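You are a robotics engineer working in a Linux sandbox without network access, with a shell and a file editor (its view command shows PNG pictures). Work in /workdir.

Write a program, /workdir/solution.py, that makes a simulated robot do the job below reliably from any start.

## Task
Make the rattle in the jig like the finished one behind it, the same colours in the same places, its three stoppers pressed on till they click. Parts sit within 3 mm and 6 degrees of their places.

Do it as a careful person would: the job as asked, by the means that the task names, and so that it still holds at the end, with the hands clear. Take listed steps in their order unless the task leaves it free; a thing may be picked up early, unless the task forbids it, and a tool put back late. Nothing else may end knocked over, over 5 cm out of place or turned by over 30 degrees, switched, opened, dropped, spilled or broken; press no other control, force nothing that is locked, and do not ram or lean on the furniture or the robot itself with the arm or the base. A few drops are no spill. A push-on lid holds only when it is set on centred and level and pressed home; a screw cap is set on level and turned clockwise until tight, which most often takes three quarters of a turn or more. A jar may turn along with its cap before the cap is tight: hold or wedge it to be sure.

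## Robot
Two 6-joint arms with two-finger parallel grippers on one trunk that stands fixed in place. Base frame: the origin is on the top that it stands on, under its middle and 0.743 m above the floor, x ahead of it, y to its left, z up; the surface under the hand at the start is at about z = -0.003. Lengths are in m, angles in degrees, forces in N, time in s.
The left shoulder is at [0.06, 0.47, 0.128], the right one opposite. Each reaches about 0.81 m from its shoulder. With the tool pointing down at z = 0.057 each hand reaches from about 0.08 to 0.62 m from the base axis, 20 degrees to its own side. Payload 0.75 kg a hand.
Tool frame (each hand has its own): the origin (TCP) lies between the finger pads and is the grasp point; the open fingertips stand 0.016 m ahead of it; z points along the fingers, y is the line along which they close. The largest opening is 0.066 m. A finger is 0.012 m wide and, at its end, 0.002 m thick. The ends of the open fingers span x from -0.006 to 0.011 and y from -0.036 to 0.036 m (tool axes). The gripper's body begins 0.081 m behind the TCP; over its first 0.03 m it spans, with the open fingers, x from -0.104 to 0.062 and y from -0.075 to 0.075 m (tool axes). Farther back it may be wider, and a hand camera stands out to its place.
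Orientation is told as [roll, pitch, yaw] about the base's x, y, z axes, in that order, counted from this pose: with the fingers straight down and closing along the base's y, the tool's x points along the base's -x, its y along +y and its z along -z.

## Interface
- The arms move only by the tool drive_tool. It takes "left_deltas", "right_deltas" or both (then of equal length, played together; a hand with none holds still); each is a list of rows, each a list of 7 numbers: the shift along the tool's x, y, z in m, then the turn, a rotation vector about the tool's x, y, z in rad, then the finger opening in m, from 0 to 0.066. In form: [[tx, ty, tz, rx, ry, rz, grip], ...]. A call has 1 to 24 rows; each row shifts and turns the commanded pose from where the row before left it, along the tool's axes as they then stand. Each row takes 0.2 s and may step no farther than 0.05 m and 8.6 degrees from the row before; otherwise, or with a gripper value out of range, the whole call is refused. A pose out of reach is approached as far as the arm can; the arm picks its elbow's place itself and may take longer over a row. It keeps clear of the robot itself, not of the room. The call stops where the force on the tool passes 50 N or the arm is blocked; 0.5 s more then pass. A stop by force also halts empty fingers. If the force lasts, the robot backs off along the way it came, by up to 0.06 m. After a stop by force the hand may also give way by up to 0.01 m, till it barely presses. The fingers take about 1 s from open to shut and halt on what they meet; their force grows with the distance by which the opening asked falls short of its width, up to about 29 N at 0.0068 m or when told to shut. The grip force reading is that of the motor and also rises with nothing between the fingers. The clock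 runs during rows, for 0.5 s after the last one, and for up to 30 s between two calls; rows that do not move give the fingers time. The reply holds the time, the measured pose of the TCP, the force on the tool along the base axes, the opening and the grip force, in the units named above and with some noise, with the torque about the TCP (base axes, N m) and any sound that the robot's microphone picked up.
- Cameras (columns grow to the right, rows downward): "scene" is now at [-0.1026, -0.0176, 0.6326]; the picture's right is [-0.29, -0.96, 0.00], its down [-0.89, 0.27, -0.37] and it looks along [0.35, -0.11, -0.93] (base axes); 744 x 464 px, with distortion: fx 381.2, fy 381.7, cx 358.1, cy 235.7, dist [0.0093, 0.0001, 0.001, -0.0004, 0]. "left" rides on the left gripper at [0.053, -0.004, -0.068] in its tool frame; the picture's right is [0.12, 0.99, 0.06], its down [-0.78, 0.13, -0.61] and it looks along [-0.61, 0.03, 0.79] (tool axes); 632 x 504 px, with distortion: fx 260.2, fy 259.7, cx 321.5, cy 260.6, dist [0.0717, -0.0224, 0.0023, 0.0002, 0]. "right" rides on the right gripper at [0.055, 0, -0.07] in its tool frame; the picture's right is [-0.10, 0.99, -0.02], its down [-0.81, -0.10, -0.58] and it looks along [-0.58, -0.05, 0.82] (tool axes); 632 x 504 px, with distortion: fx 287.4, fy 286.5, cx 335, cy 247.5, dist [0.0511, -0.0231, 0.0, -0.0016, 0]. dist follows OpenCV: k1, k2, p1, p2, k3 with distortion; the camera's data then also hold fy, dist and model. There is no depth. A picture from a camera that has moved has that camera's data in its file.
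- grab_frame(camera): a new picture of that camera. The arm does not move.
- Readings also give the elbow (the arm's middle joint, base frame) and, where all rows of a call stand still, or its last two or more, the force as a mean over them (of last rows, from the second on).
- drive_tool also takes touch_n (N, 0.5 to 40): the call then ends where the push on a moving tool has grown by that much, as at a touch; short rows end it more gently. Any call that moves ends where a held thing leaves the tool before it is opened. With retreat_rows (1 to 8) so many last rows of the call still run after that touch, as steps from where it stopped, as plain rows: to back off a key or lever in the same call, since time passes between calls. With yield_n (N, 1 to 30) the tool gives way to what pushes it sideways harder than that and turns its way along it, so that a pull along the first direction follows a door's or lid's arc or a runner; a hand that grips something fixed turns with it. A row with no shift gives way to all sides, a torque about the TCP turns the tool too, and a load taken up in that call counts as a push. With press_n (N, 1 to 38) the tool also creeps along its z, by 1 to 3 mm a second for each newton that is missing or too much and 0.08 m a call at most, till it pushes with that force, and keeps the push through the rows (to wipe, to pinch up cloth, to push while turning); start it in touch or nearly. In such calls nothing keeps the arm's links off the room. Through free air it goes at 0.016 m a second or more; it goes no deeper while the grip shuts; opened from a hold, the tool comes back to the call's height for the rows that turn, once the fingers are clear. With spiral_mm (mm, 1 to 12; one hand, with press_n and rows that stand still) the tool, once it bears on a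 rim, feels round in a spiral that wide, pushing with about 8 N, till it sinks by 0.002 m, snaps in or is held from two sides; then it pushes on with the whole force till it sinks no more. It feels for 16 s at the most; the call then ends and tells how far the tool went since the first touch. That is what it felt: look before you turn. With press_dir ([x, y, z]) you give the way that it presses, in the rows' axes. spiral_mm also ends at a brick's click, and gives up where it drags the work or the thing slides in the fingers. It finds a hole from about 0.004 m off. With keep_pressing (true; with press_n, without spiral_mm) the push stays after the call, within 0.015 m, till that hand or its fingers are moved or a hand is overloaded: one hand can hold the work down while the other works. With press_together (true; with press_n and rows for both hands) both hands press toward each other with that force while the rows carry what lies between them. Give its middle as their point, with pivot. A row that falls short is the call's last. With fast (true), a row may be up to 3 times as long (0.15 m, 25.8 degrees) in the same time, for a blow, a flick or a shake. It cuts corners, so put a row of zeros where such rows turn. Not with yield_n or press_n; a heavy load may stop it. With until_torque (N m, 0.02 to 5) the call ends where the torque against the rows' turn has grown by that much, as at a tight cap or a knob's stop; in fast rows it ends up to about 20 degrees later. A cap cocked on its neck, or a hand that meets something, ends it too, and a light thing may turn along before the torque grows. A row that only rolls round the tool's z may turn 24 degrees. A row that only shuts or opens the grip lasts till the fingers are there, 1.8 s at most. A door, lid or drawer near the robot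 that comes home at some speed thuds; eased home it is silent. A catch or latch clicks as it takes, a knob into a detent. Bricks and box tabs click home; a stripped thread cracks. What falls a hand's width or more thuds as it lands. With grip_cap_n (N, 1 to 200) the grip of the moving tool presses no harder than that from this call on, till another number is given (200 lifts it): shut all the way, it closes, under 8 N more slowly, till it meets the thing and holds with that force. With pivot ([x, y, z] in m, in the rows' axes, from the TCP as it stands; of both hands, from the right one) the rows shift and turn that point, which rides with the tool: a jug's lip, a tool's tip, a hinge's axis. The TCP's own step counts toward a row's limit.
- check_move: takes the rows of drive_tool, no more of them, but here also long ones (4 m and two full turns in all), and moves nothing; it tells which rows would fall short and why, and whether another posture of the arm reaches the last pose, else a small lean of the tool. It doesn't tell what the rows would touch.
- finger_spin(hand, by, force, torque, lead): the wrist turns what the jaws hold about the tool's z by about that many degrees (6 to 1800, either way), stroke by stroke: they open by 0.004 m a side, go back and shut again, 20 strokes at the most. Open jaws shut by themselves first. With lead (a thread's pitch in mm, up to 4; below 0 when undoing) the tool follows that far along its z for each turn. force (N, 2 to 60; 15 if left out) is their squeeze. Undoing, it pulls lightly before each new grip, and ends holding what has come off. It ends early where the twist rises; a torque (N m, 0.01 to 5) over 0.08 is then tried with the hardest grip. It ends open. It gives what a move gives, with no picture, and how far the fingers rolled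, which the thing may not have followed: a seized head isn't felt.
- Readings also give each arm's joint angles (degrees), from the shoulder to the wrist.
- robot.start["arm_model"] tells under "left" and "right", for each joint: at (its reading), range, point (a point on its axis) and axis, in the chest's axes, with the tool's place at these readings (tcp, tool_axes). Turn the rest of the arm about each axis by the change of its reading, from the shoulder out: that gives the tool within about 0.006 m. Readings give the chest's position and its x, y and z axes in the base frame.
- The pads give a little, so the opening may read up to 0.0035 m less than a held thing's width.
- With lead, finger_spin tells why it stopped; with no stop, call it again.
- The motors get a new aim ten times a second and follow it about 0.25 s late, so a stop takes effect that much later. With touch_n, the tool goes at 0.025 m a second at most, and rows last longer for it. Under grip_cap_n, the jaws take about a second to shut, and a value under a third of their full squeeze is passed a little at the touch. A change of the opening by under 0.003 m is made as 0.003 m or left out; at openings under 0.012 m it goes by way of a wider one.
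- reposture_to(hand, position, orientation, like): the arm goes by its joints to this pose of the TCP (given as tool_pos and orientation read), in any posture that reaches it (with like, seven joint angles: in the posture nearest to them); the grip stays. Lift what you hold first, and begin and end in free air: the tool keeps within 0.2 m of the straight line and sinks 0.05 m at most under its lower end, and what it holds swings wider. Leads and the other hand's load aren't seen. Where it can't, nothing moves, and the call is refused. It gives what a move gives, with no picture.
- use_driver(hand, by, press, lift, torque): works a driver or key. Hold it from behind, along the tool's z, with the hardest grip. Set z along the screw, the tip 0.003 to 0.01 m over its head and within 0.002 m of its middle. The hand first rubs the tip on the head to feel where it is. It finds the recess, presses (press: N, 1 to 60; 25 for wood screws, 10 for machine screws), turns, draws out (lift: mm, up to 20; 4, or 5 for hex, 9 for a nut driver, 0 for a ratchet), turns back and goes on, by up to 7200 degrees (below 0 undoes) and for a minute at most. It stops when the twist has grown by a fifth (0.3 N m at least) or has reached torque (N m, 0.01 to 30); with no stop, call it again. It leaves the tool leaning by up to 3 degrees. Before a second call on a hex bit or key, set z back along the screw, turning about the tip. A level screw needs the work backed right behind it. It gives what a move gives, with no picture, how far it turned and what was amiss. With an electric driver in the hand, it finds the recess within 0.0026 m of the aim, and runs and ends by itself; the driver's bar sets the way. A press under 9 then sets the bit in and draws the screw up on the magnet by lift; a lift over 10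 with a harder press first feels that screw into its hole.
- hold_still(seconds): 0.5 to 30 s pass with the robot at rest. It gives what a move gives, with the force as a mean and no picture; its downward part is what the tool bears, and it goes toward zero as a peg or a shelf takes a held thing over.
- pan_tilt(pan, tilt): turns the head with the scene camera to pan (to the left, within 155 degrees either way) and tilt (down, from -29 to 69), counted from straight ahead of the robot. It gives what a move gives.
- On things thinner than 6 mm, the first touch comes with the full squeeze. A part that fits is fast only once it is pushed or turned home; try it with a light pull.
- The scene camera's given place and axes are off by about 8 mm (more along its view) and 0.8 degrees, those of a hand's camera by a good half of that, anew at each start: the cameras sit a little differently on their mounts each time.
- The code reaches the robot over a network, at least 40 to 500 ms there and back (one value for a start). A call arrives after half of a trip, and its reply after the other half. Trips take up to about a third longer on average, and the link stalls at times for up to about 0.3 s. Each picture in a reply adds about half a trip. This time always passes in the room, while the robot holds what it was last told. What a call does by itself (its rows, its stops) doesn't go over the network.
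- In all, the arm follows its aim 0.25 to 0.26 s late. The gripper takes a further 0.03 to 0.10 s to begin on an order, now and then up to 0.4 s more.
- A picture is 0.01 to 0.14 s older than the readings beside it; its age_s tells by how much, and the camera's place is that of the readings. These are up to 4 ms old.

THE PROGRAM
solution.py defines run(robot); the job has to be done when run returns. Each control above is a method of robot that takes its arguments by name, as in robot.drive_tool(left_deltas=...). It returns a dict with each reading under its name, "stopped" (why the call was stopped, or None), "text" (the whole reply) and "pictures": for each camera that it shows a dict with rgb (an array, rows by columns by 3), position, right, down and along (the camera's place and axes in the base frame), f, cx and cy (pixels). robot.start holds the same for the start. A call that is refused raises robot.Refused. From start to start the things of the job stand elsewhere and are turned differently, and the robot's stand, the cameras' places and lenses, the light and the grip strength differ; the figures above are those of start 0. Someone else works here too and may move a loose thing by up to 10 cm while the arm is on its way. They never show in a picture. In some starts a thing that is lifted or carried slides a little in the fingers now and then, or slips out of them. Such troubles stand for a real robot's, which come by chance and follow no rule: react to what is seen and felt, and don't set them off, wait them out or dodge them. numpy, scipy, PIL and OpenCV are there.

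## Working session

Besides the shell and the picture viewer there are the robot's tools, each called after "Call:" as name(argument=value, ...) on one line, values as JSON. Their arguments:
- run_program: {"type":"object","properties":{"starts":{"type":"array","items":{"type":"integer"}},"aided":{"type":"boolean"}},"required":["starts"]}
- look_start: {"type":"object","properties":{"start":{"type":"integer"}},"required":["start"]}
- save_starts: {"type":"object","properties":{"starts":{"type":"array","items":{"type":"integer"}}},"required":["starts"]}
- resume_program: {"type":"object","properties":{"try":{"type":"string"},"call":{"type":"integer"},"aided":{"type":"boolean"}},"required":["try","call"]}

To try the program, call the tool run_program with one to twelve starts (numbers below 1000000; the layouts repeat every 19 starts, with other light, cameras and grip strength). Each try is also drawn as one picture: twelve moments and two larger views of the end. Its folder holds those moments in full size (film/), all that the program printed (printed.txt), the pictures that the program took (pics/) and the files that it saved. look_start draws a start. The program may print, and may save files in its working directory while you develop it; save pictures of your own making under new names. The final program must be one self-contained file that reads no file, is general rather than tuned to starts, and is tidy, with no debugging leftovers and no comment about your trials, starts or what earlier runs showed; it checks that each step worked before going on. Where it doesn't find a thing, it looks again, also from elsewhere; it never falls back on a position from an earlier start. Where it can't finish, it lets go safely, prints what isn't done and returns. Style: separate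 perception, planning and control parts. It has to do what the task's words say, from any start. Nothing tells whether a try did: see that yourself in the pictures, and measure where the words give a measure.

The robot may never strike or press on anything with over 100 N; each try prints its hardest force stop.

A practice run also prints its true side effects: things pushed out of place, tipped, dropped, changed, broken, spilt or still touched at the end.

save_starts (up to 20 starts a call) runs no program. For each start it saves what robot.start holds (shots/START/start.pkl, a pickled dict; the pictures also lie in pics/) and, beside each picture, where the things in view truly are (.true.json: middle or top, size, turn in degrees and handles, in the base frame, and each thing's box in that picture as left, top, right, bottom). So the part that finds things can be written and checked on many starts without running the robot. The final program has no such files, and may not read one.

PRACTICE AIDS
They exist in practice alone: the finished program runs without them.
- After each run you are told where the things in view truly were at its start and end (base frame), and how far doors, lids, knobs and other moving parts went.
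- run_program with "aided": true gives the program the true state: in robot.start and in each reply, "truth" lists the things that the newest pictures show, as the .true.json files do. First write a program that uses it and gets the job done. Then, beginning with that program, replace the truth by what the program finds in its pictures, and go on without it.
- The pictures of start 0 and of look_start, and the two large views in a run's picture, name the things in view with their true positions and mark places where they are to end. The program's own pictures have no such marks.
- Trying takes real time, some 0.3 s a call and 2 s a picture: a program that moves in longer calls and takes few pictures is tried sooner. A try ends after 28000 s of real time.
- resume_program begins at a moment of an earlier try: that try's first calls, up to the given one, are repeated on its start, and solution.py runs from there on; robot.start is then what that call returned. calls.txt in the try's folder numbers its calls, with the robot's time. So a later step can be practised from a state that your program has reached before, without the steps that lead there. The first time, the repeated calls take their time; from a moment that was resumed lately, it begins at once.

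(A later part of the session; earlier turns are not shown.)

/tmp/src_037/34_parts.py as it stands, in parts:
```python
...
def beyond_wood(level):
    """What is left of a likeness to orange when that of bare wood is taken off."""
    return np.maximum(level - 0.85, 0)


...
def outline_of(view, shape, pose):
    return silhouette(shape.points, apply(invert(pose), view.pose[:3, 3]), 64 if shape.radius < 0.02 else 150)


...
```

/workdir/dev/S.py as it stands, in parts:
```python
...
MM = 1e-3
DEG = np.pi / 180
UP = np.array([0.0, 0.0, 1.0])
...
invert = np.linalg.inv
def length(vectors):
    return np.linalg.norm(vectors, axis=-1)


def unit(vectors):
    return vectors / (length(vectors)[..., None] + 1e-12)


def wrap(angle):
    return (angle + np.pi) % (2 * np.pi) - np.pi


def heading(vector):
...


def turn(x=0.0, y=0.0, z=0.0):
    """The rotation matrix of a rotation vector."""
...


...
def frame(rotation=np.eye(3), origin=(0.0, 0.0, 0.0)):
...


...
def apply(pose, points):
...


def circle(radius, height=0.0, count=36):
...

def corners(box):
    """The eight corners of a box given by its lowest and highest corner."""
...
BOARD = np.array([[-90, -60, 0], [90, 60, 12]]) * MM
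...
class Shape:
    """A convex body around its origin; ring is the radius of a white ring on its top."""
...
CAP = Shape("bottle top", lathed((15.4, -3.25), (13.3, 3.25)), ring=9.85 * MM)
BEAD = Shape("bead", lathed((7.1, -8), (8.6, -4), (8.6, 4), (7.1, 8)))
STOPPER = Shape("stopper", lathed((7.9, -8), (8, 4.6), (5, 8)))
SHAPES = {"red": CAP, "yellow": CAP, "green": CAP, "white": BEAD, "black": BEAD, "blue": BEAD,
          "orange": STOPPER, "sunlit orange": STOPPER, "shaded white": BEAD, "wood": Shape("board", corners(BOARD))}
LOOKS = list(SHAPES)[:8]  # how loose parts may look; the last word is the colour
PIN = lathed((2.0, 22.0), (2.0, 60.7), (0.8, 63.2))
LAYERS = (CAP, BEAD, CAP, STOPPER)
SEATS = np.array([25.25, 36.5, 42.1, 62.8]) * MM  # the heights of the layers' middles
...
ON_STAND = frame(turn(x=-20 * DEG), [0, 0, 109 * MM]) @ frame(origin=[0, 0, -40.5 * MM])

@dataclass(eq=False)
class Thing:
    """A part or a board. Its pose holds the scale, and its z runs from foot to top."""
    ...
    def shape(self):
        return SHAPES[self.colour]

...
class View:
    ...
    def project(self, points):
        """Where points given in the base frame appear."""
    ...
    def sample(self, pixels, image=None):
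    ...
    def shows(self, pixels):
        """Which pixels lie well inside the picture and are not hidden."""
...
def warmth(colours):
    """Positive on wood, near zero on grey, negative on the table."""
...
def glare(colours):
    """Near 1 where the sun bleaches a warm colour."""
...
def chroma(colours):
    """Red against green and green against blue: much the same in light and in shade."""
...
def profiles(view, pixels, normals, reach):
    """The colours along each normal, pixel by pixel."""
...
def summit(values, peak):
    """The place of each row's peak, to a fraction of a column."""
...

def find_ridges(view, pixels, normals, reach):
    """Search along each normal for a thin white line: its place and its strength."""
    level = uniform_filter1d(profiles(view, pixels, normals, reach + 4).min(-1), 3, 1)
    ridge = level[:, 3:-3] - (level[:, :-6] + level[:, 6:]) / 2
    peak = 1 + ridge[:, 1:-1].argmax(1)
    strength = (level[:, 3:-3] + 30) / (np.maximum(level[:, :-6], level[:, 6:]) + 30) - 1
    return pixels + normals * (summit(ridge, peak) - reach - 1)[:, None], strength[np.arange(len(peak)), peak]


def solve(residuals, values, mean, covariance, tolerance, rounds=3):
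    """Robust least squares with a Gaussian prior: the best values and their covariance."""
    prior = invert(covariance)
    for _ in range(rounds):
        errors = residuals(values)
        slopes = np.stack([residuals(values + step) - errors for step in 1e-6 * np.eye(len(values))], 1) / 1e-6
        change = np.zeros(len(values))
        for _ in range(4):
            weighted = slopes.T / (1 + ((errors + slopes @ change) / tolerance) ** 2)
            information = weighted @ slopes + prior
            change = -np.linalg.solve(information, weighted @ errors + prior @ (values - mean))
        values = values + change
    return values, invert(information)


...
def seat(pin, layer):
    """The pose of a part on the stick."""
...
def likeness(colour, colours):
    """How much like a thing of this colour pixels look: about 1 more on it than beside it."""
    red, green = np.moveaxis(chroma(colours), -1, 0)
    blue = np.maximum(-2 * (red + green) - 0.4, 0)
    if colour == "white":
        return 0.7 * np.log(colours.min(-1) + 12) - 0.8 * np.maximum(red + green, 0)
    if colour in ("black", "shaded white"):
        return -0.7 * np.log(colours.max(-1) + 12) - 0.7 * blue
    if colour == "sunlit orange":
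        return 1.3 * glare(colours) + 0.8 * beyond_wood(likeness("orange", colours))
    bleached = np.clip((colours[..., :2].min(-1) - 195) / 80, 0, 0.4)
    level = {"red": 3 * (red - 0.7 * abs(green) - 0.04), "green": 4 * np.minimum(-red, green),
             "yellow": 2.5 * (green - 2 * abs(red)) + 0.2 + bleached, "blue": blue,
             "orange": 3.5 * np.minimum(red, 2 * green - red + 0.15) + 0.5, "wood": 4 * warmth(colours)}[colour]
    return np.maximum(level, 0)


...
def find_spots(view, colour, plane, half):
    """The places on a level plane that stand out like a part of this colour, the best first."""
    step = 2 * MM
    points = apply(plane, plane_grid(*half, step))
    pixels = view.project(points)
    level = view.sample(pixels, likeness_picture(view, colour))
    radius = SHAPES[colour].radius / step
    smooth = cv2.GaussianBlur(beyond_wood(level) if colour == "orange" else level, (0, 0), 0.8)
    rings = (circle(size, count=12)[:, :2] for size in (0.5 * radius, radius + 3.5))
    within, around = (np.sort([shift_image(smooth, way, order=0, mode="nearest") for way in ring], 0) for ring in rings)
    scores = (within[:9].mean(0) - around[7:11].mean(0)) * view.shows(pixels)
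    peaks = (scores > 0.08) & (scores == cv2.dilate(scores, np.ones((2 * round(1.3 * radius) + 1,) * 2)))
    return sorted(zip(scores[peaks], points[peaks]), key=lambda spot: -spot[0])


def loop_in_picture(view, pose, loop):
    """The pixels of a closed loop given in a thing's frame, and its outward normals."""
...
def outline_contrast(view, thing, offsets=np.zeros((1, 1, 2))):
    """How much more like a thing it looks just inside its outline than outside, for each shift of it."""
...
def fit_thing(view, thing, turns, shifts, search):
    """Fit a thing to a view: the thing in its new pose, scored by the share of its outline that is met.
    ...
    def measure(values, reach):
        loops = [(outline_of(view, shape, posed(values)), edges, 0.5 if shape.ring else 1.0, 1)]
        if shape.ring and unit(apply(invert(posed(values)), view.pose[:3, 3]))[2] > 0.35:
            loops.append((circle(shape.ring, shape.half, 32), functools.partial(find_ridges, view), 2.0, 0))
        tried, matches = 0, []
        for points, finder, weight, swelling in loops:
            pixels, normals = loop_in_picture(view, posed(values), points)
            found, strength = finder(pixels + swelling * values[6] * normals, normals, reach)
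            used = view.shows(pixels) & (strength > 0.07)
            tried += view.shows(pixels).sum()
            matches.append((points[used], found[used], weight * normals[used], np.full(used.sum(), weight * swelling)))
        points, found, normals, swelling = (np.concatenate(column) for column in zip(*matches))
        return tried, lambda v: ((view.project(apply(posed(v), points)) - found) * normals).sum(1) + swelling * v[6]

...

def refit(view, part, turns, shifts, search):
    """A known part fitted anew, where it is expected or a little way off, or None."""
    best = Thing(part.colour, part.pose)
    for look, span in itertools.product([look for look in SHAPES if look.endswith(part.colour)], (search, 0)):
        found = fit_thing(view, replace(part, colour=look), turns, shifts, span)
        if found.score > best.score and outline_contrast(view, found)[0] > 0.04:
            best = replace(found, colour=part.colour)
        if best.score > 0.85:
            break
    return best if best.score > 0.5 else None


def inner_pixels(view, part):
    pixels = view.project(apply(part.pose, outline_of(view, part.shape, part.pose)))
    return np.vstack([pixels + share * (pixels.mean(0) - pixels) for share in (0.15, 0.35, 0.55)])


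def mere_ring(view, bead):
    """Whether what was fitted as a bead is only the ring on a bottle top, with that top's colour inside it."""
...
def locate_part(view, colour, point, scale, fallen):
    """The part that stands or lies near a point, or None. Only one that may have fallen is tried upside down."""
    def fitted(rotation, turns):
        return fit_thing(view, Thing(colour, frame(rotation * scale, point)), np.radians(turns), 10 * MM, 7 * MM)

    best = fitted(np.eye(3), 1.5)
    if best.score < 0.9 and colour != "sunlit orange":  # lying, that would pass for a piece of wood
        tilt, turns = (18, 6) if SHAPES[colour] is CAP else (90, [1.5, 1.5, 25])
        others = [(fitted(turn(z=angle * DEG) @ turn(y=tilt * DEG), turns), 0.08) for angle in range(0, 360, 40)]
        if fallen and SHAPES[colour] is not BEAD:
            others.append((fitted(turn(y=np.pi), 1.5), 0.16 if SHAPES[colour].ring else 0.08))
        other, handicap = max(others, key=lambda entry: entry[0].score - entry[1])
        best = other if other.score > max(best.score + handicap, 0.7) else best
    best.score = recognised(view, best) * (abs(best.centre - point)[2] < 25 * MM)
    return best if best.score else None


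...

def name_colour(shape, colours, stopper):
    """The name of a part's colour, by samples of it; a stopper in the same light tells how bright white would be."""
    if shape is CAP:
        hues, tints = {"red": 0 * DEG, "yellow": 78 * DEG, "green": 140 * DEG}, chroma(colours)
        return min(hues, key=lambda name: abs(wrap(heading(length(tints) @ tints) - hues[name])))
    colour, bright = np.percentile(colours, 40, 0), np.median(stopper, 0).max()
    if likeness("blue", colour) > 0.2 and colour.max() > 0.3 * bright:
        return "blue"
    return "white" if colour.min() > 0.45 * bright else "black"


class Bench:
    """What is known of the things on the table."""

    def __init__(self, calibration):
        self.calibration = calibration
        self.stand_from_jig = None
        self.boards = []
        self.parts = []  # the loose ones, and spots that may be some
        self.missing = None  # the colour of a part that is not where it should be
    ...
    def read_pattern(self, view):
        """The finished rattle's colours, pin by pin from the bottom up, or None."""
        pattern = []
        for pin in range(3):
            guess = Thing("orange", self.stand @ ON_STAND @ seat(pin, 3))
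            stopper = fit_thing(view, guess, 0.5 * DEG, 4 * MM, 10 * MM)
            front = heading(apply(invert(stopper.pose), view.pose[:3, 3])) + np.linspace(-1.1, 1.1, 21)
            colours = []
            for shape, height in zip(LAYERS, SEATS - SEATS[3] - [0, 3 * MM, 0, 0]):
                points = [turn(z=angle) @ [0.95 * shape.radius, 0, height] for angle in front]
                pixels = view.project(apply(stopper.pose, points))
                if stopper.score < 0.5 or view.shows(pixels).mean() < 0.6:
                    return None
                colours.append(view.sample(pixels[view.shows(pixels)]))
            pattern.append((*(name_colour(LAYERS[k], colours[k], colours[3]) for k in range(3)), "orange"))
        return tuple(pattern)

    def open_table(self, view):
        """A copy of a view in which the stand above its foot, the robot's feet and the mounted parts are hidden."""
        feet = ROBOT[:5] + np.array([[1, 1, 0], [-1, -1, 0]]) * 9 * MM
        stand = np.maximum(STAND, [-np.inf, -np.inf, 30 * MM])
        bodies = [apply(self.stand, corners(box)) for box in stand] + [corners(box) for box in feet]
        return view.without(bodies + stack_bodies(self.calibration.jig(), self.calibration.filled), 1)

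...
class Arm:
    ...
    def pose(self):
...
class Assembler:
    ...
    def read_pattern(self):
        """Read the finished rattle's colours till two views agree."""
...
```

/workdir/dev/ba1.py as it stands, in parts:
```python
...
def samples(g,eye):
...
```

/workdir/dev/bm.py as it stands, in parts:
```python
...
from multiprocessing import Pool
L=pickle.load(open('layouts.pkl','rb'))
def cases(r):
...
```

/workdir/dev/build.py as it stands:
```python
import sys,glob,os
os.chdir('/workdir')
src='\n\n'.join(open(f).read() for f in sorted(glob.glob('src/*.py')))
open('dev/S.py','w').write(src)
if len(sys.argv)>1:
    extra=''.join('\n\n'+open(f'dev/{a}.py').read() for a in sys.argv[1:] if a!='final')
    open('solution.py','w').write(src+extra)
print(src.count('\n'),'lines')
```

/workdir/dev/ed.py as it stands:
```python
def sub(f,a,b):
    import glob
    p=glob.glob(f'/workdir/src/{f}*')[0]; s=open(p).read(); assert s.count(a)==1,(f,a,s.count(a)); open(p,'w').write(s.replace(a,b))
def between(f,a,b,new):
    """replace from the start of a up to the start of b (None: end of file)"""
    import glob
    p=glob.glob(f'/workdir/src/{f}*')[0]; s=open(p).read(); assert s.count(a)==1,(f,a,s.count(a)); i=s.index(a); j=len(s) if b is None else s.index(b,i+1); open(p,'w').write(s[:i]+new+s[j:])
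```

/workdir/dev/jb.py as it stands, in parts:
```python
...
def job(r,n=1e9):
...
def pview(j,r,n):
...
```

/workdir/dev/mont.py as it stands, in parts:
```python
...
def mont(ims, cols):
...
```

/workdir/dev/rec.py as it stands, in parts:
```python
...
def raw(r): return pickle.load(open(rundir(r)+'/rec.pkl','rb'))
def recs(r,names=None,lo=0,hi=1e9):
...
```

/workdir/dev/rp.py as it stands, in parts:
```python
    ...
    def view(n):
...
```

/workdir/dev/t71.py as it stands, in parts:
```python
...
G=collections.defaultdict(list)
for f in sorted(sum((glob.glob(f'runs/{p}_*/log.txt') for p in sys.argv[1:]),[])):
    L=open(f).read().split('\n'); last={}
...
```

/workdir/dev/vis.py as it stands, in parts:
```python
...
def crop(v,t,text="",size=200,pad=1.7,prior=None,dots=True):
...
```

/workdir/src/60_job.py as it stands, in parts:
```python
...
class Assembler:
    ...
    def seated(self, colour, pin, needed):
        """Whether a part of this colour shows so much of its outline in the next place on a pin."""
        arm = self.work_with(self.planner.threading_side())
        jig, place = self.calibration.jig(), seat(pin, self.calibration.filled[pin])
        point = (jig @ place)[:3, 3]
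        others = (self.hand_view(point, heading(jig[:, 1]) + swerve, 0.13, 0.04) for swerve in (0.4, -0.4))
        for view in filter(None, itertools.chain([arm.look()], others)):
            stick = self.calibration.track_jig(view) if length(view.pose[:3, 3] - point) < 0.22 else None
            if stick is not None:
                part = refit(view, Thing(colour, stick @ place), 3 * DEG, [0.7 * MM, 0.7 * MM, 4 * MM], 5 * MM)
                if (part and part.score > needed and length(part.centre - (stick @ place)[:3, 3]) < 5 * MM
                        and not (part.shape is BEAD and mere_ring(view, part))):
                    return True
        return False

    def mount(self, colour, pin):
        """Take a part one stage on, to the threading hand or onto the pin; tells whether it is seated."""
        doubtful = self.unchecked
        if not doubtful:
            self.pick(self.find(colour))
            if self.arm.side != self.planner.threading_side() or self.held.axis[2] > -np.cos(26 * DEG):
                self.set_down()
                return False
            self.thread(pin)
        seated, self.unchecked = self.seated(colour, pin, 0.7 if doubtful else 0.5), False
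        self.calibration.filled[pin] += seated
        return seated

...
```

```bash
cd /workdir/dev && cp S.py S_old.py && grep -n "SHAPES\|LOOKS" ../src/* | cut -c1-150 && python3 - <<'E'
from ed import *
sub('20','''          "orange": STOPPER, "sunlit orange": STOPPER, "shaded white": BEAD, "wood": Shape("board", corners(BOARD))}
LOOKS = list(SHAPES)[:8]  # how loose parts may look; the last word is the colour''','''          "orange": STOPPER, "wood": Shape("board", corners(BOARD))}
LOOKS = [*list(SHAPES)[:7], "sunlit orange", "shaded white"]  # how loose parts may look; the last word is the colour''')
sub('20','''@dataclass(eq=False)
class Thing:''','''def shape_of(look):
    return SHAPES[look.split()[-1]]


@dataclass(eq=False)
class Thing:''')
sub('20','return SHAPES[self.colour]','return shape_of(self.colour)')
sub('34','radius = SHAPES[colour].radius / step','radius = shape_of(colour).radius / step')
sub('34','if SHAPES[colour] is CAP','if shape_of(colour) is CAP')
sub('34','fallen and SHAPES[colour]','fallen and shape_of(colour)')
sub('34','''    if colour == "white":
        return 0.7''','''    if colour.startswith("dappled"):  # part in the sun and part in the shade, it has no one colour
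        return np.zeros_like(blue)
    if colour == "white":
        return 0.7''')
between('34','    best = Thing(part.colour, part.pose)\n','def inner_pixels','''    best = Thing(part.colour, part.pose)
    for look, span in itertools.product([look for look in LOOKS if look.endswith(part.colour)], (search, 0)):
        found = fit_thing(view, replace(part, colour=look), turns, shifts, span)
        if found.score > best.score and outline_contrast(view, found)[0] > 0.04:
            best = found
        if best.score > 0.85:
            break
    else:
        found = fit_thing(view, replace(part, colour=f"dappled {part.colour}"), turns, shifts, 0)
        best = max(best, replace(found, score=found.score - 0.15), key=lambda thing: thing.score)
    return replace(best, colour=part.colour) if best.score > 0.5 else None


''')
between('36','def name_colour','class Bench','''def name_colours(samples):
    """The colours of the parts on each pin, by samples of them; the kit has two tops and one bead of each colour."""
    def hue(place):
        tints = chroma(samples[place])
        return wrap(heading(length(tints) @ tints) - 70 * DEG)

    def paleness(pin):
        return np.percentile(samples[pin, 1], 40, 0).min() / np.median(samples[pin, 3], 0).max()

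    tops = sorted(itertools.product(range(3), (0, 2)), key=hue)
    *dark, white = sorted(range(3), key=paleness)
    black, blue = sorted(dark, key=lambda pin: -np.median(warmth(samples[pin, 1])))
    names = dict(zip(tops + [(white, 1), (black, 1), (blue, 1)],
                     ("red", "red", "yellow", "yellow", "green", "green", "white", "black", "blue")))
    return tuple(tuple(names.get((pin, layer), "orange") for layer in range(4)) for pin in range(3))


''')
between('36','        pattern = []\n','    def open_table','''        samples = {}
        for pin in range(3):
            guess = Thing("orange", self.stand @ ON_STAND @ seat(pin, 3))
            stopper = fit_thing(view, guess, 0.5 * DEG, 4 * MM, 10 * MM)
            front = heading(apply(invert(stopper.pose), view.pose[:3, 3])) + np.linspace(-1.1, 1.1, 21)
            for layer, height in enumerate(SEATS - SEATS[3] - [0, 3 * MM, 0, 0]):
                points = [turn(z=angle) @ [0.95 * LAYERS[layer].radius, 0, height] for angle in front]
                pixels = view.project(apply(stopper.pose, points))
                if stopper.score < 0.5 or view.shows(pixels).mean() < 0.6:
                    return None
                samples[pin, layer] = view.sample(pixels[view.shows(pixels)])
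        return name_colours(samples)

''')
E
python3 build.py; cat > t74.py <<'E'
from jb import *
import S,re,sys,collections
C=collections.Counter()
for d in sorted(glob.glob('../runs/03[027]_*')+glob.glob('../runs/02[259]_*')):
    r=d.split('/')[-1].replace('_start',':')
    try: j=job(r,0)
    except Exception: continue
    for n in re.findall(r'read_pattern\s+view(\d+) ->',open(d+'/log.txt').read()):
        p=j.bench.read_pattern(pview(j,r,int(n))); C[p]+=1
        if p is None: print(r,n,end=' | ')
print(C)
E
python3 t74.py
cat > t75.py <<'E'
# ring strength stats of recorded cap fits
from rec import *
import sys,collections
np.set_printoptions(linewidth=200,suppress=True,precision=2)
def ring(v,t):
    px,nm=loop_in_picture(v,t.pose,circle(t.shape.ring,t.shape.half,32)); s=v.shows(px)
    if s.sum()<12: return None
    level=uniform_filter1d(profiles(v,px,nm,7).min(-1),3,1)[s]
    ridge=level[:,3:-3]-(level[:,:-6]+level[:,6:])/2; peak=1+ridge[:,1:-1].argmax(1); i=np.arange(len(peak))
    top=level[:,3:-3][i,peak]; side=np.maximum(level[:,:-6],level[:,6:])[i,peak]
    return np.percentile((top-side)/(side+30),[25,50,75]),np.percentile((top-side)/np.minimum(side+30,285-side),[25,50,75]),np.median(side)
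for r in sys.argv[1:]:
    out=[]
    for e in recs(r,['fit_thing']):
        t=e['out']
        if t.colour in('red','green','yellow') and t.score>.45 and unit(apply(invert(t.pose),e['args'][0].pose[:3,3]))[2]>.35:
            q=ring(e['args'][0],t)
            if q: out.append((q[1][1],e['args'][0]['n'] if 0 else e['args'][0].n,t.colour,round(t.score,2),*q))
    out=list({o[1]:o for o in out}.values())
    for o in sorted(out,key=lambda o:o[0])[:7]: print(r,*o[1:])
E
python3 t75.py 37:238 37:229 37:219 37:239 25:4 25:114 37:220
```

```text
../src/20_things.py:39:SHAPES = {"red": CAP, "yellow": CAP, "green": CAP, "white": BEAD, "black": BEAD, "blue": BEAD,
../src/20_things.py:41:LOOKS = list(SHAPES)[:8]  # how loose parts may look; the last word is the colour
../src/20_things.py:63:        return SHAPES[self.colour]
../src/34_parts.py:40:    radius = SHAPES[colour].radius / step
../src/34_parts.py:117:    for look, span in itertools.product([look for look in SHAPES if look.endswith(part.colour)], (search, 0)):
../src/34_parts.py:158:        tilt, turns = (18, 6) if SHAPES[colour] is CAP else (90, [1.5, 1.5, 25])
../src/34_parts.py:160:        if fallen and SHAPES[colour] is not BEAD:
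../src/34_parts.py:161:            others.append((fitted(turn(y=np.pi), 1.5), 0.16 if SHAPES[colour].ring else 0.08))
../src/36_bench.py:102:                      for colour in LOOKS[:7] for score, point in find_spots(view, colour, plane, (0.45, 0.68))[:4]]
../src/36_bench.py:114:        for look, (first, second) in itertools.product(LOOKS, (views, views[::-1])):
../src/60_job.py:176:        searches += [functools.partial(self.inspect, point, 0.18) for point in self.planner.sweep(SHAPES[colour])]
../src/60_job.py:184:        raise GiveUp(f"no {colour} {SHAPES[colour].name} was found")
1838 lines
025:105 33 | 025:105 35 | 025:114 32 | 025:114 34 | 025:114 38 | 025:114 42 | 030:54 46 | 032:66 32 | 032:66 34 | 032:66 36 | 032:67 32 | 037:219 32 | Counter({(('red', 'white', 'yellow', 'orange'), ('green', 'black', 'red', 'orange'), ('yellow', 'blue', 'green', 'orange')): 94, None: 12})
37:238 467 green 0.55 [-0.08 -0.03 -0.01] [-0.08 -0.03 -0.01] 23.578178
37:238 457 green 0.5 [-0.05 -0.03 -0.01] [-0.05 -0.03 -0.01] 29.578178
37:238 462 green 0.55 [-0.06 -0.03 -0.01] [-0.06 -0.03 -0.01] 26.989096
37:238 484 green 0.66 [-0.04 -0.02 -0.01] [-0.04 -0.02 -0.01] 37.4834
37:238 482 green 0.65 [-0.07 -0.02  0.  ] [-0.07 -0.02  0.  ] 33.40728
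37:238 473 green 0.56 [-0.04 -0.02  0.  ] [-0.04 -0.02  0.  ] 28.10943
37:238 470 green 0.53 [-0.04 -0.01 -0.  ] [-0.04 -0.01 -0.  ] 31.299152
37:229 157 yellow 0.61 [0.   0.03 0.05] [0.03 0.18 0.26] 245.23953
37:229 206 green 0.84 [0.15 0.21 0.3 ] [0.22 0.28 0.31] 148.1447
37:229 296 green 0.86 [0.15 0.21 0.29] [0.21 0.28 0.32] 146.23444
37:229 269 green 0.94 [0.16 0.22 0.28] [0.21 0.29 0.36] 148.43152
37:229 294 red 0.82 [0.17 0.29 0.33] [0.23 0.3  0.37] 139.24191
37:229 204 red 0.85 [0.24 0.33 0.37] [0.28 0.35 0.39] 135.91043
37:229 105 green 0.98 [0.47 0.5  0.59] [0.54 0.55 0.59] 135.01807
37:219 708 red 0.74 [0.01 0.1  0.18] [0.03 0.22 0.26] 177.90805
37:219 287 yellow 0.55 [0.03 0.07 0.14] [0.13 0.25 0.3 ] 210.55414
37:219 492 yellow 0.67 [0.03 0.18 0.2 ] [0.16 0.33 0.38] 184.61246
37:219 692 yellow 0.52 [0.11 0.19 0.27] [0.35 0.39 0.42] 190.04987
37:219 663 yellow 0.82 [0.14 0.22 0.3 ] [0.37 0.39 0.42] 170.37885
37:219 232 yellow 0.91 [0.14 0.29 0.35] [0.32 0.4  0.48] 166.06522
37:219 258 yellow 0.86 [0.16 0.31 0.41] [0.32 0.42 0.45] 150.97336
37:239 360 yellow 0.56 [-0.02 -0.01  0.08] [-0.05 -0.02  0.15] 189.37001
37:239 254 yellow 0.93 [0.23 0.29 0.31] [0.28 0.31 0.32] 134.7221
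37:239 416 yellow 0.8 [0.08 0.19 0.22] [0.2  0.33 0.36] 173.89246
37:239 656 green 0.95 [0.29 0.37 0.41] [0.33 0.38 0.41] 126.33127
37:239 261 yellow 0.78 [0.12 0.31 0.4 ] [0.25 0.41 0.46] 148.93716
37:239 467 green 0.82 [0.25 0.3  0.33] [0.38 0.41 0.42] 153.76465
37:239 258 yellow 0.81 [0.15 0.31 0.42] [0.3  0.43 0.48] 154.53525
25:4 361 yellow 0.79 [0.03 0.11 0.21] [0.09 0.22 0.32] 177.13498
25:4 229 yellow 0.79 [0.06 0.26 0.8 ] [0.16 0.34 0.8 ] 119.87001
25:4 344 yellow 0.93 [0.15 0.26 0.33] [0.29 0.35 0.38] 153.59137
25:4 211 yellow 0.93 [0.13 0.26 0.33] [0.27 0.35 0.37] 153.07785
25:4 205 yellow 0.94 [0.16 0.22 0.31] [0.29 0.35 0.37] 159.79047
25:4 338 yellow 0.9 [0.17 0.2  0.3 ] [0.37 0.42 0.46] 173.88336
25:4 348 yellow 0.85 [0.15 0.31 0.45] [0.33 0.45 0.49] 148.62555
25:114 242 yellow 0.85 [-0.01  0.11  0.18] [-0.02  0.14  0.25] 153.8316
25:114 206 yellow 0.83 [0.01 0.13 0.35] [0.03 0.22 0.37] 167.90445
25:114 215 yellow 0.8 [-0.04  0.07  0.18] [-0.21  0.23  0.38] 218.4374
25:114 217 yellow 0.83 [0.07 0.19 0.31] [0.13 0.29 0.35] 157.54915
25:114 210 yellow 0.95 [0.18 0.36 0.4 ] [0.32 0.4  0.42] 135.48134
25:114 370 yellow 1.0 [0.34 0.41 0.48] [0.41 0.43 0.48] 127.53641
25:114 405 yellow 0.97 [0.3  0.44 0.56] [0.3  0.44 0.56] 86.79829
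37:220 175 yellow 0.92 [0.35 0.41 0.52] [0.35 0.41 0.52] 98.39041
37:220 322 yellow 0.96 [0.34 0.43 0.5 ] [0.34 0.43 0.5 ] 98.914276
37:220 311 yellow 0.96 [0.42 0.45 0.51] [0.42 0.45 0.51] 108.50032
37:220 170 yellow 0.94 [0.38 0.45 0.5 ] [0.41 0.45 0.5 ] 125.74533
37:220 189 red 0.86 [0.3  0.46 0.56] [0.3  0.46 0.56] 90.480576
37:220 165 yellow 0.95 [0.39 0.47 0.52] [0.39 0.47 0.52] 122.712296
37:220 317 yellow 0.94 [0.4  0.48 0.51] [0.4  0.48 0.51] 109.54953
```

```bash
cd /workdir/dev && python3 - <<'E'
from ed import *
between('30','def find_ridges','def solve','''def find_ridges(view, pixels, normals, reach):
    """Search along each normal for a thin white line: its place and its strength, which is NaN in full glare."""
    level = uniform_filter1d(profiles(view, pixels, normals, reach + 4).min(-1), 3, 1)
    ridge = level[:, 3:-3] - (level[:, :-6] + level[:, 6:]) / 2
    peak = 1 + ridge[:, 1:-1].argmax(1)
    before, top, after = (level[np.arange(len(peak)), peak + k] for k in (0, 3, 6))
    beside = np.maximum(before, after)
    strength = np.where(beside < 248, (top - beside) / np.minimum(beside + 30, 285 - beside), np.nan)
    return pixels + normals * (summit(ridge, peak) - reach - 1)[:, None], strength


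''')
sub('34','''            used = view.shows(pixels) & (strength > 0.07)
            tried += view.shows(pixels).sum()
''','''            sought = view.shows(pixels) & np.isfinite(strength)
            used = sought & (strength > 0.07)
            tried += sought.sum()
            if used.sum() < 0.2 * sought.sum() - 2:  # without its ring, a bottle top is not top side up
                return 0, None
''')
E
python3 build.py;  grep -n "find_ridges" ../src/*; python3 why.py 37:229:155@218,255,20@yellow 37:229:157@218,255,20@yellow 37:229:139@218,255,20@yellow 37:229:141@218,255,20@yellow 37:238:462@344,-33,27@green
cat > t76.py <<'E'
# replay refits: old vs new
from rec import *
import S,S_old,sys,collections
from multiprocessing import Pool
ARG={'check_held':(4*DEG,.7*MM,6*MM),'sight':(np.radians([2,2,8]),1.2*MM,6*MM),'seated':(3*DEG,[.7*MM,.7*MM,4*MM],5*MM)}
def one(r):
    out=[];seen=set()
    for e in recs(r,['fit_thing']):
        ctx=e['ctx'][-1]; v,t=e['args'][:2]
        if ctx not in ARG or v.n in seen: continue
        seen.add(v.n); t.colour=t.colour.split()[-1]
        a=S_old.refit(v,S_old.Thing(t.colour,t.pose,t.score,t.spread),*ARG[ctx]); b=refit(v,t,*ARG[ctx])
        kind='same' if (a is None)==(b is None) and (a is None or length(a.centre-b.centre)<.0007) else 'lost' if b is None else 'gained' if a is None else 'moved'
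        if a is None and b is None: kind='none'
        out.append((ctx,kind,None if kind=='same' else crop(v,b or t,f'{r}#{v.n} {ctx[:6]}\n{kind} {t.colour} {b.score if b else 0:.2f}',130,2.2)))
    return out
if __name__=='__main__':
    runs=sum(([a] if ':' in a else [f"{a}:{d.split('start')[1]}" for d in sorted(glob.glob(f'../runs/{int(a):03d}_*'))] for a in sys.argv[1].split(',')),[])
    with Pool(2) as p: out=sum(p.map(one,runs,1),[])
    print(sorted(collections.Counter(o[:2] for o in out).items()))
    ims=[o[2] for o in sorted(out,key=lambda o:(o[1],o[0])) if o[2] is not None and o[1] in sys.argv[2]]
    cv2.imwrite('v.png',mont(ims[::len(ims)//72+1],12))
E
time python3 t76.py 37,25:4,25:106,25:114,30:51,30:46,29:46 gained,lost,moved,none
```

```text
1843 lines
../src/30_views.py:128:def find_ridges(view, pixels, normals, reach):
../src/34_parts.py:88:            loops.append((circle(shape.ring, shape.half, 32), functools.partial(find_ridges, view), 2.0, 0))
37:229:155 yellow rank 0 (np.float32(0.27), 15) top [0.27, 0.19, 0.1] fit 0.77 contrast 0.37 hue 0.03 rec 0.76 [235. 239. 223.]
37:229:157 yellow rank 1 (np.float32(0.21), 15) top [0.24, 0.21, 0.08] fit 0.88 contrast 0.32 hue 0.02 rec 0.8 [254. 254. 246.]
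37:229:139 yellow rank 0 (np.float32(0.4), 12) top [0.4, 0.12, 0.1, 0.09] fit 0.71 contrast 0.38 hue 0.05 rec 0.73 [235. 239. 211.]
37:229:141 yellow rank 4 (np.float32(0.15), 15) top [0.4, 0.32, 0.24, 0.2, 0.15] fit 0.84 contrast 0.28 hue 0.02 rec 0.75 [254. 254. 246.]
37:238:462 green rank 0 (np.float32(0.85), 12) top [0.85] fit 0.0 contrast 0.49 hue -0.09 rec 0.0 [26. 60. 33.]
[(('check_held', 'gained'), 5), (('check_held', 'lost'), 4), (('check_held', 'moved'), 3), (('check_held', 'none'), 3), (('check_held', 'same'), 548), (('seated', 'gained'), 4), (('seated', 'lost'), 3), (('seated', 'moved'), 2), (('seated', 'none'), 17), (('seated', 'same'), 109), (('sight', 'lost'), 2), (('sight', 'moved'), 7), (('sight', 'none'), 3), (('sight', 'same'), 604)]
real	0m49.173s
user	1m33.187s
sys	0m2.554s
```

View /workdir/dev/v.png

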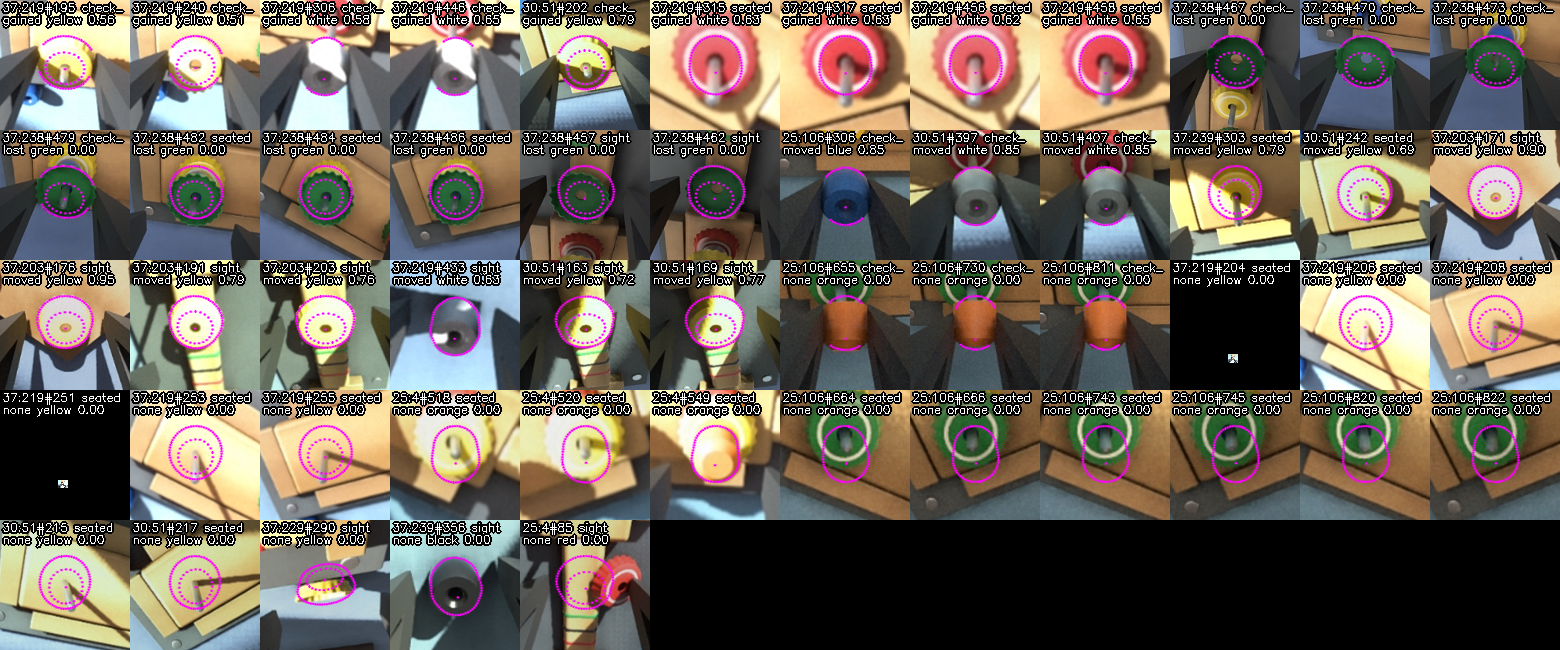

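```bash
cd /workdir/dev; python3 lg.py 25:106 648 655 | cut -c1-150 | tail -14; python3 lg.py 37:239 355 356 | cut -c1-150 | head -5;  python3 lg.py 25:4 548 551 | cut -c1-150 | grep -E "fit_thing|seated"; cat > t77.py <<'E'
from rec import *
ims=[]
for r,n in (('25:106',655),('25:106',730),('25:106',811),('37:239',356),('25:4',549)):
    e=list(recs(r,['fit_thing'],n,n))[0]; v,t=e['args'][:2]
    for look in (t.colour,'dappled '+t.colour):
        f=fit_thing(v,replace(t,colour=look),4*DEG,.7*MM,0); px=v.project(apply(f.pose,outline_of(v,f.shape,f.pose)))
        ims.append(crop(v,f,f'{look} {f.score:.2f} n{v.shows(px).sum()}',300,1.6))
cv2.imwrite('v.png',mont(ims,6))
E
python3 t77.py
```

```text
#648 t834 r n1 [263.4 -187.1 81.8] [2.7, -5.4, 2.8] F [3.3, -0.5, 4.3] w9.4>15.4/17.7
#649 t835 r n1 [263.3 -187.1 81.8] [2.8, -5.2, 3.1] F [4.0, -1.8, 6.0] w9.4>15.4/17.4
#650 t836 r n1 [263.5 -187. 81.8] [3.0, -5.0, 3.0] F [9.4, 4.0, 9.9] w9.4>15.4/17.3
#651 t837 r n1 [263.5 -187. 81.8] [3.1, -4.9, 2.7] F [6.7, -1.7, 7.3] w9.4>15.4/17.1
#652 t838 r n1 [263.4 -187. 81.8] [3.1, -4.9, 2.8] F [6.5, -2.1, 8.3] w9.4>15.4/17.6
#653 t838 r n1 [263.4 -187. 81.8] [3.2, -4.8, 3.0] F [3.9, -3.4, 8.8] w9.4>15.4/17.1
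#654 t840 r n6 [264.7 -185.2 75.9] [3.5, -6.1, 2.4] F [7.7, -0.9, 17.8] w9.4>15.6/18.0
fit_thing view655 <orange [266.7 -183.3 66.3] ax[-4.7 -4. 57.] q0.43> 13/29 sw-0.54 0.0s
fit_thing view655 <orange [266.8 -183.3 66.2] ax[-4.8 -4.1 57.] q0.37> 11/29 sw-0.59 0.0s
fit_thing view655 <sunlit orange [266.8 -183.3 66.1] ax[-4.9 -3.9 57.] q0.47> 14/29 sw-0.63 0.0s
fit_thing view655 <sunlit orange [266.8 -183.2 66.2] ax[-4.7 -3.7 57.] q0.43> 13/30 sw-0.62 0.0s
!! check_held Mishap('the part does not sit in the fingers')
>recover
#355 t587 r n4 [365.8 -46.9 18.2] [0.9, 0.7, 93.1] F [-1.8, -1.8, 4.3] w31.6>32.0/0.1
fit_thing view356 <black [368. -45.9 7.6] ax[-1.9 2.5 57.2] q0.42> 27/64 sw0.24 0.0s
fit_thing view356 <black [367.7 -45.9 7.6] ax[-2.4 2.6 57.2] q0.45> 29/64 sw0.18 0.0s
!! sight Mishap('the part is no longer where it was')
>recover
>seated orange 0 0.5
fit_thing view549 <orange [263.9 16.8 60.3] ax[-1.3 -0.7 57.3] q0.47> 30/64 sw-2.09 0.0s
fit_thing view549 <orange [262.5 13.9 54.4] ax[1.2 -1. 57.3] q0.47> 30/64 sw1.53 0.0s
fit_thing view549 <sunlit orange [263.1 13.4 51.5] ax[-1.8 3. 57.2] q0.42> 27/64 sw-0.68 0.0s
fit_thing view549 <sunlit orange [263. 15.1 55.4] ax[-1.6 3.9 57.1] q0.39> 25/64 sw0.07 0.0s
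fit_thing view551 <orange [262.4 14.8 53.4] ax[1.6 0.5 57.3] q0.52> 33/64 sw0.04 0.0s
fit_thing view551 <orange [262.4 14.8 53.4] ax[1.7 0.1 57.3] q0.55> 35/64 sw0.11 0.0s
fit_thing view551 <sunlit orange [264.7 12. 65.1] ax[2.5 -2.8 57.2] q0.34> 22/64 sw0.81 0.0s
fit_thing view551 <sunlit orange [261.4 14.9 48.7] ax[2.2 -1.7 57.2] q0.30> 19/64 sw0.90 0.0s
seated -> True 0.5s
```

View /workdir/dev/v.png

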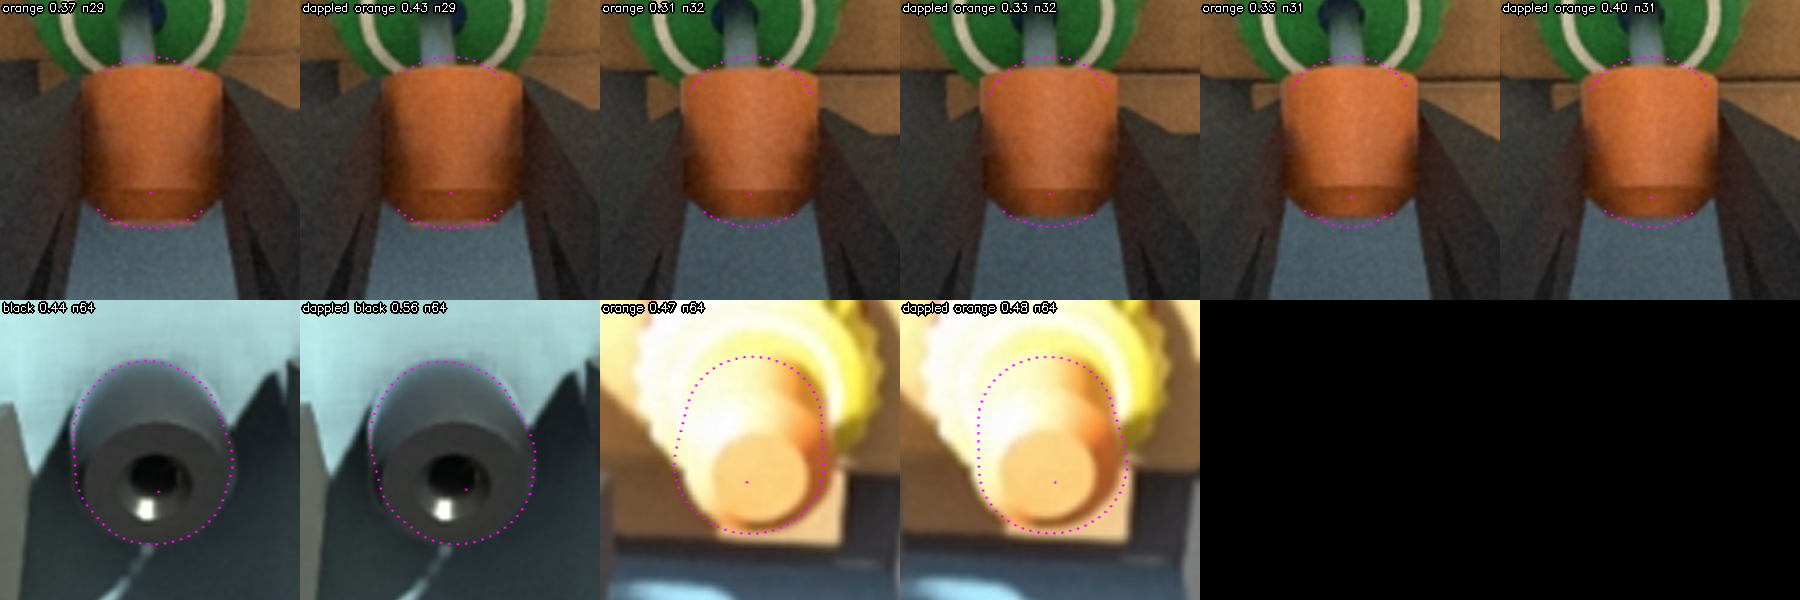

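```bash
cd /workdir/dev && cat > t78.py <<'E'
# seated: best scores for present parts vs next (absent) layer
from rec import *
import S,sys,collections
from multiprocessing import Pool
PAT=(('red','white','yellow','orange'),('green','black','red','orange'),('yellow','blue','green','orange'))
def best(v,t):
    o=[]
    for look,span in [(l,s) for l in LOOKS if l.endswith(t.colour) for s in (5*MM,0)]+[('dappled '+t.colour,0)]:
        f=fit_thing(v,replace(t,colour=look),3*DEG,[.7*MM,.7*MM,4*MM],span); d=look.startswith('dap')
        if (d or outline_contrast(v,f)[0]>.04) and length(f.centre-t.centre)<.005 and not (t.shape is BEAD and mere_ring(v,f)): o.append(f.score-.15*d)
    return max(o,default=0)
def one(r):
    out=[];seen=set()
    for e in recs(r,['fit_thing']):
        v,t=e['args'][:2]
        if e['ctx'][-1]!='seated' or v.n in seen: continue
        seen.add(v.n); t.colour=t.colour.split()[-1]; b=best(v,t); out.append(('own',t.shape.name,b,r,v.n))
        sn=[s for s in raw(r)['snap'] if s['name']=='mount' and s['n']<=v.n][-1]; pin=sn['args'][1]; layer=sn['state'][1]['filled'][pin]
        if layer<3 and b>.5:
            u=Thing(PAT[pin][layer+1],t.pose@frame(origin=UP*(SEATS[layer+1]-SEATS[layer]))); out.append(('absent',u.shape.name,best(v,u),r,v.n))
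    return out
if __name__=='__main__':
    runs=sum(([a] if ':' in a else [f"{a}:{d.split('start')[1]}" for d in sorted(glob.glob(f'../runs/{int(a):03d}_*'))] for a in sys.argv[1].split(',')),[])
    with Pool(2) as p: out=sum(p.map(one,runs,1),[])
    for k in sorted({o[:2] for o in out}):
        a=sorted([o[2:] for o in out if o[:2]==k],reverse=k[0]=='absent'); print(k,len(a),*[f'{s:.2f}({r}#{n})' for s,r,n in a if s>0][:12], 'zeros',sum(s==0 for s,_,_ in a))
E
python3 t78.py 37,25,30,32; grep -h -A400 ">seated" ../runs/03[027]*/log.txt ../runs/025*/log.txt | grep -E "seated" | awk '/>seated/{k=$2" "$NF} /seated ->/{c[k" "$3]++} END{for(x in c)print x,c[x]}' | sort
```

```text
('absent', 'bead') 63 zeros 63
('absent', 'bottle top') 86 0.28(37:239#347) 0.23(37:238#259) 0.15(30:51#467) 0.06(30:52#247) 0.05(30:46#320) zeros 76
('absent', 'stopper') 80 0.61(32:74#343) 0.55(30:46#398) 0.52(37:220#332) 0.48(30:52#374) 0.47(32:67#373) 0.47(25:105#678) 0.43(32:66#348) 0.42(25:4#361) 0.41(32:67#437) 0.41(25:105#742) 0.38(32:74#403) 0.36(32:75#307) zeros 17
('own', 'bead') 87 0.56(30:51#497) 0.70(25:31#250) 0.70(25:36#280) 0.70(32:75#269) 0.73(25:4#262) 0.75(25:4#315) 0.75(30:41#348) 0.78(25:31#274) 0.78(30:51#410) 0.78(30:54#266) 0.78(30:54#359) 0.80(32:72#210) zeros 4
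('own', 'bottle top') 184 0.69(30:51#242) 0.70(37:219#287) 0.79(37:239#303) 0.81(25:4#229) 0.82(37:203#160) 0.83(37:203#100) 0.85(37:239#160) 0.88(37:229#136) 0.89(30:45#463) 0.89(37:229#78) 0.90(37:203#220) 0.90(37:219#88) zeros 4
('own', 'stopper') 87 0.18(25:4#518) 0.38(25:4#520) 0.47(25:4#549) 0.55(25:4#551) 0.73(37:220#495) 0.75(25:4#601) 0.80(25:105#842) 0.80(25:105#878) 0.80(30:41#634) 0.80(32:74#479) 0.81(30:46#590) 0.83(30:41#678) zeros 8
black 0.5 True 28
blue 0.5 True 27
green 0.5 False 1
green 0.5 True 56
orange 0.5 True 75
orange 0.7 False 5
red 0.5 True 58
white 0.5 True 28
white 0.7 False 2
yellow 0.5 True 57
yellow 0.7 False 4
```

```bash
cd /workdir/dev && sed -i "s/^L=pickle.load/PART_COLOURS=LOOKS[:7]\nL=pickle.load/" bm.py && time python3 bm.py 37,25,30:51 miss white && python3 - <<'E'
from ed import *
sub('34','def refit(view, part, turns, shifts, search):','def refit(view, part, turns, shifts, search, needed=0.5):')
sub('34','if best.score > 0.5 else None','if best.score > needed else None')
sub('60','''                part = refit(view, Thing(colour, stick @ place), 3 * DEG, [0.7 * MM, 0.7 * MM, 4 * MM], 5 * MM)
                if (part and part.score > needed and length(part.centre - (stick @ place)[:3, 3]) < 5 * MM
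                        and not (part.shape is BEAD and mere_ring(view, part))):''','''                expected = Thing(colour, stick @ place)
                part = refit(view, expected, 3 * DEG, [0.7 * MM, 0.7 * MM, 4 * MM], 5 * MM, needed)
                if (part and length(part.centre - expected.centre) < 5 * MM
                        and not (part.shape is BEAD and mere_ring(view, part))):''')
sub('60','0.7 if doubtful else 0.5','0.7 if doubtful else 0.35')
sub('34','''    smooth = cv2.GaussianBlur(beyond_wood(level) if colour == "orange" else level, (0, 0), 0.8)
''','''    if colour == "orange":
        level = beyond_wood(level)
    elif colour == "white":  # the dark hole is filled in
        level = cv2.morphologyEx(level, cv2.MORPH_CLOSE, cv2.getStructuringElement(cv2.MORPH_ELLIPSE, (5, 5)))
    smooth = cv2.GaussianBlur(level, (0, 0), 0.8)
''')
E
python3 build.py; python3 bm.py 37,25,30:51 miss,false white
```

```text
white 32/32/124
1848 lines
Still running in the background as job /tmp/bash_jobs.1000/618b8ba8b3c5 (pid 12621).
real	5m0.808s
user	8m49.142s
sys	0m1.260s
```

View /workdir/dev/v.png

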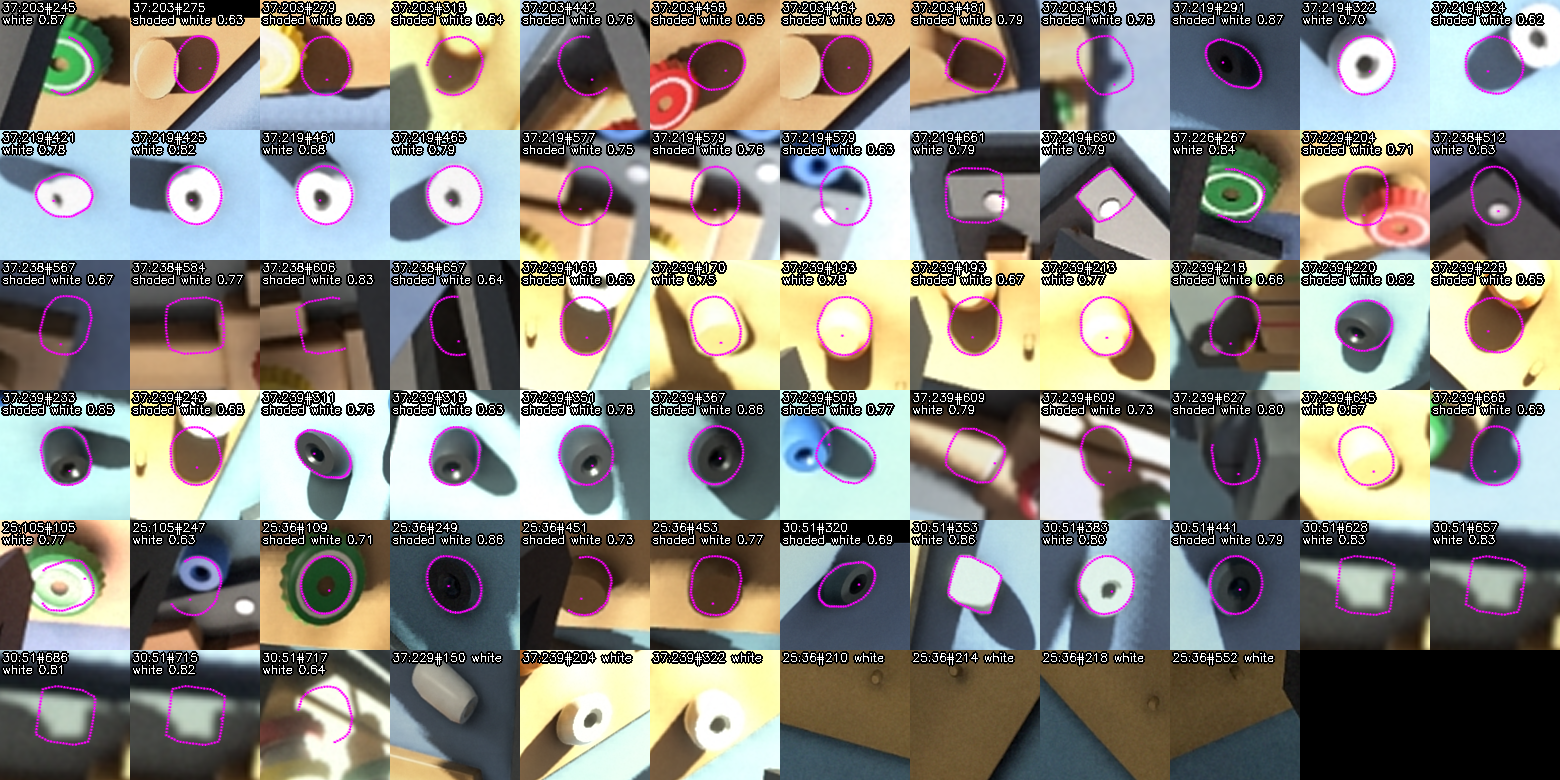

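```bash
sleep 45; cat /tmp/bash_jobs.1000/618b8ba8b3c5/stdout; cat /tmp/bash_jobs.1000/618b8ba8b3c5/rc; cd /workdir
```

```text
white 32/32/124
1848 lines
white 49/15/125
0
```

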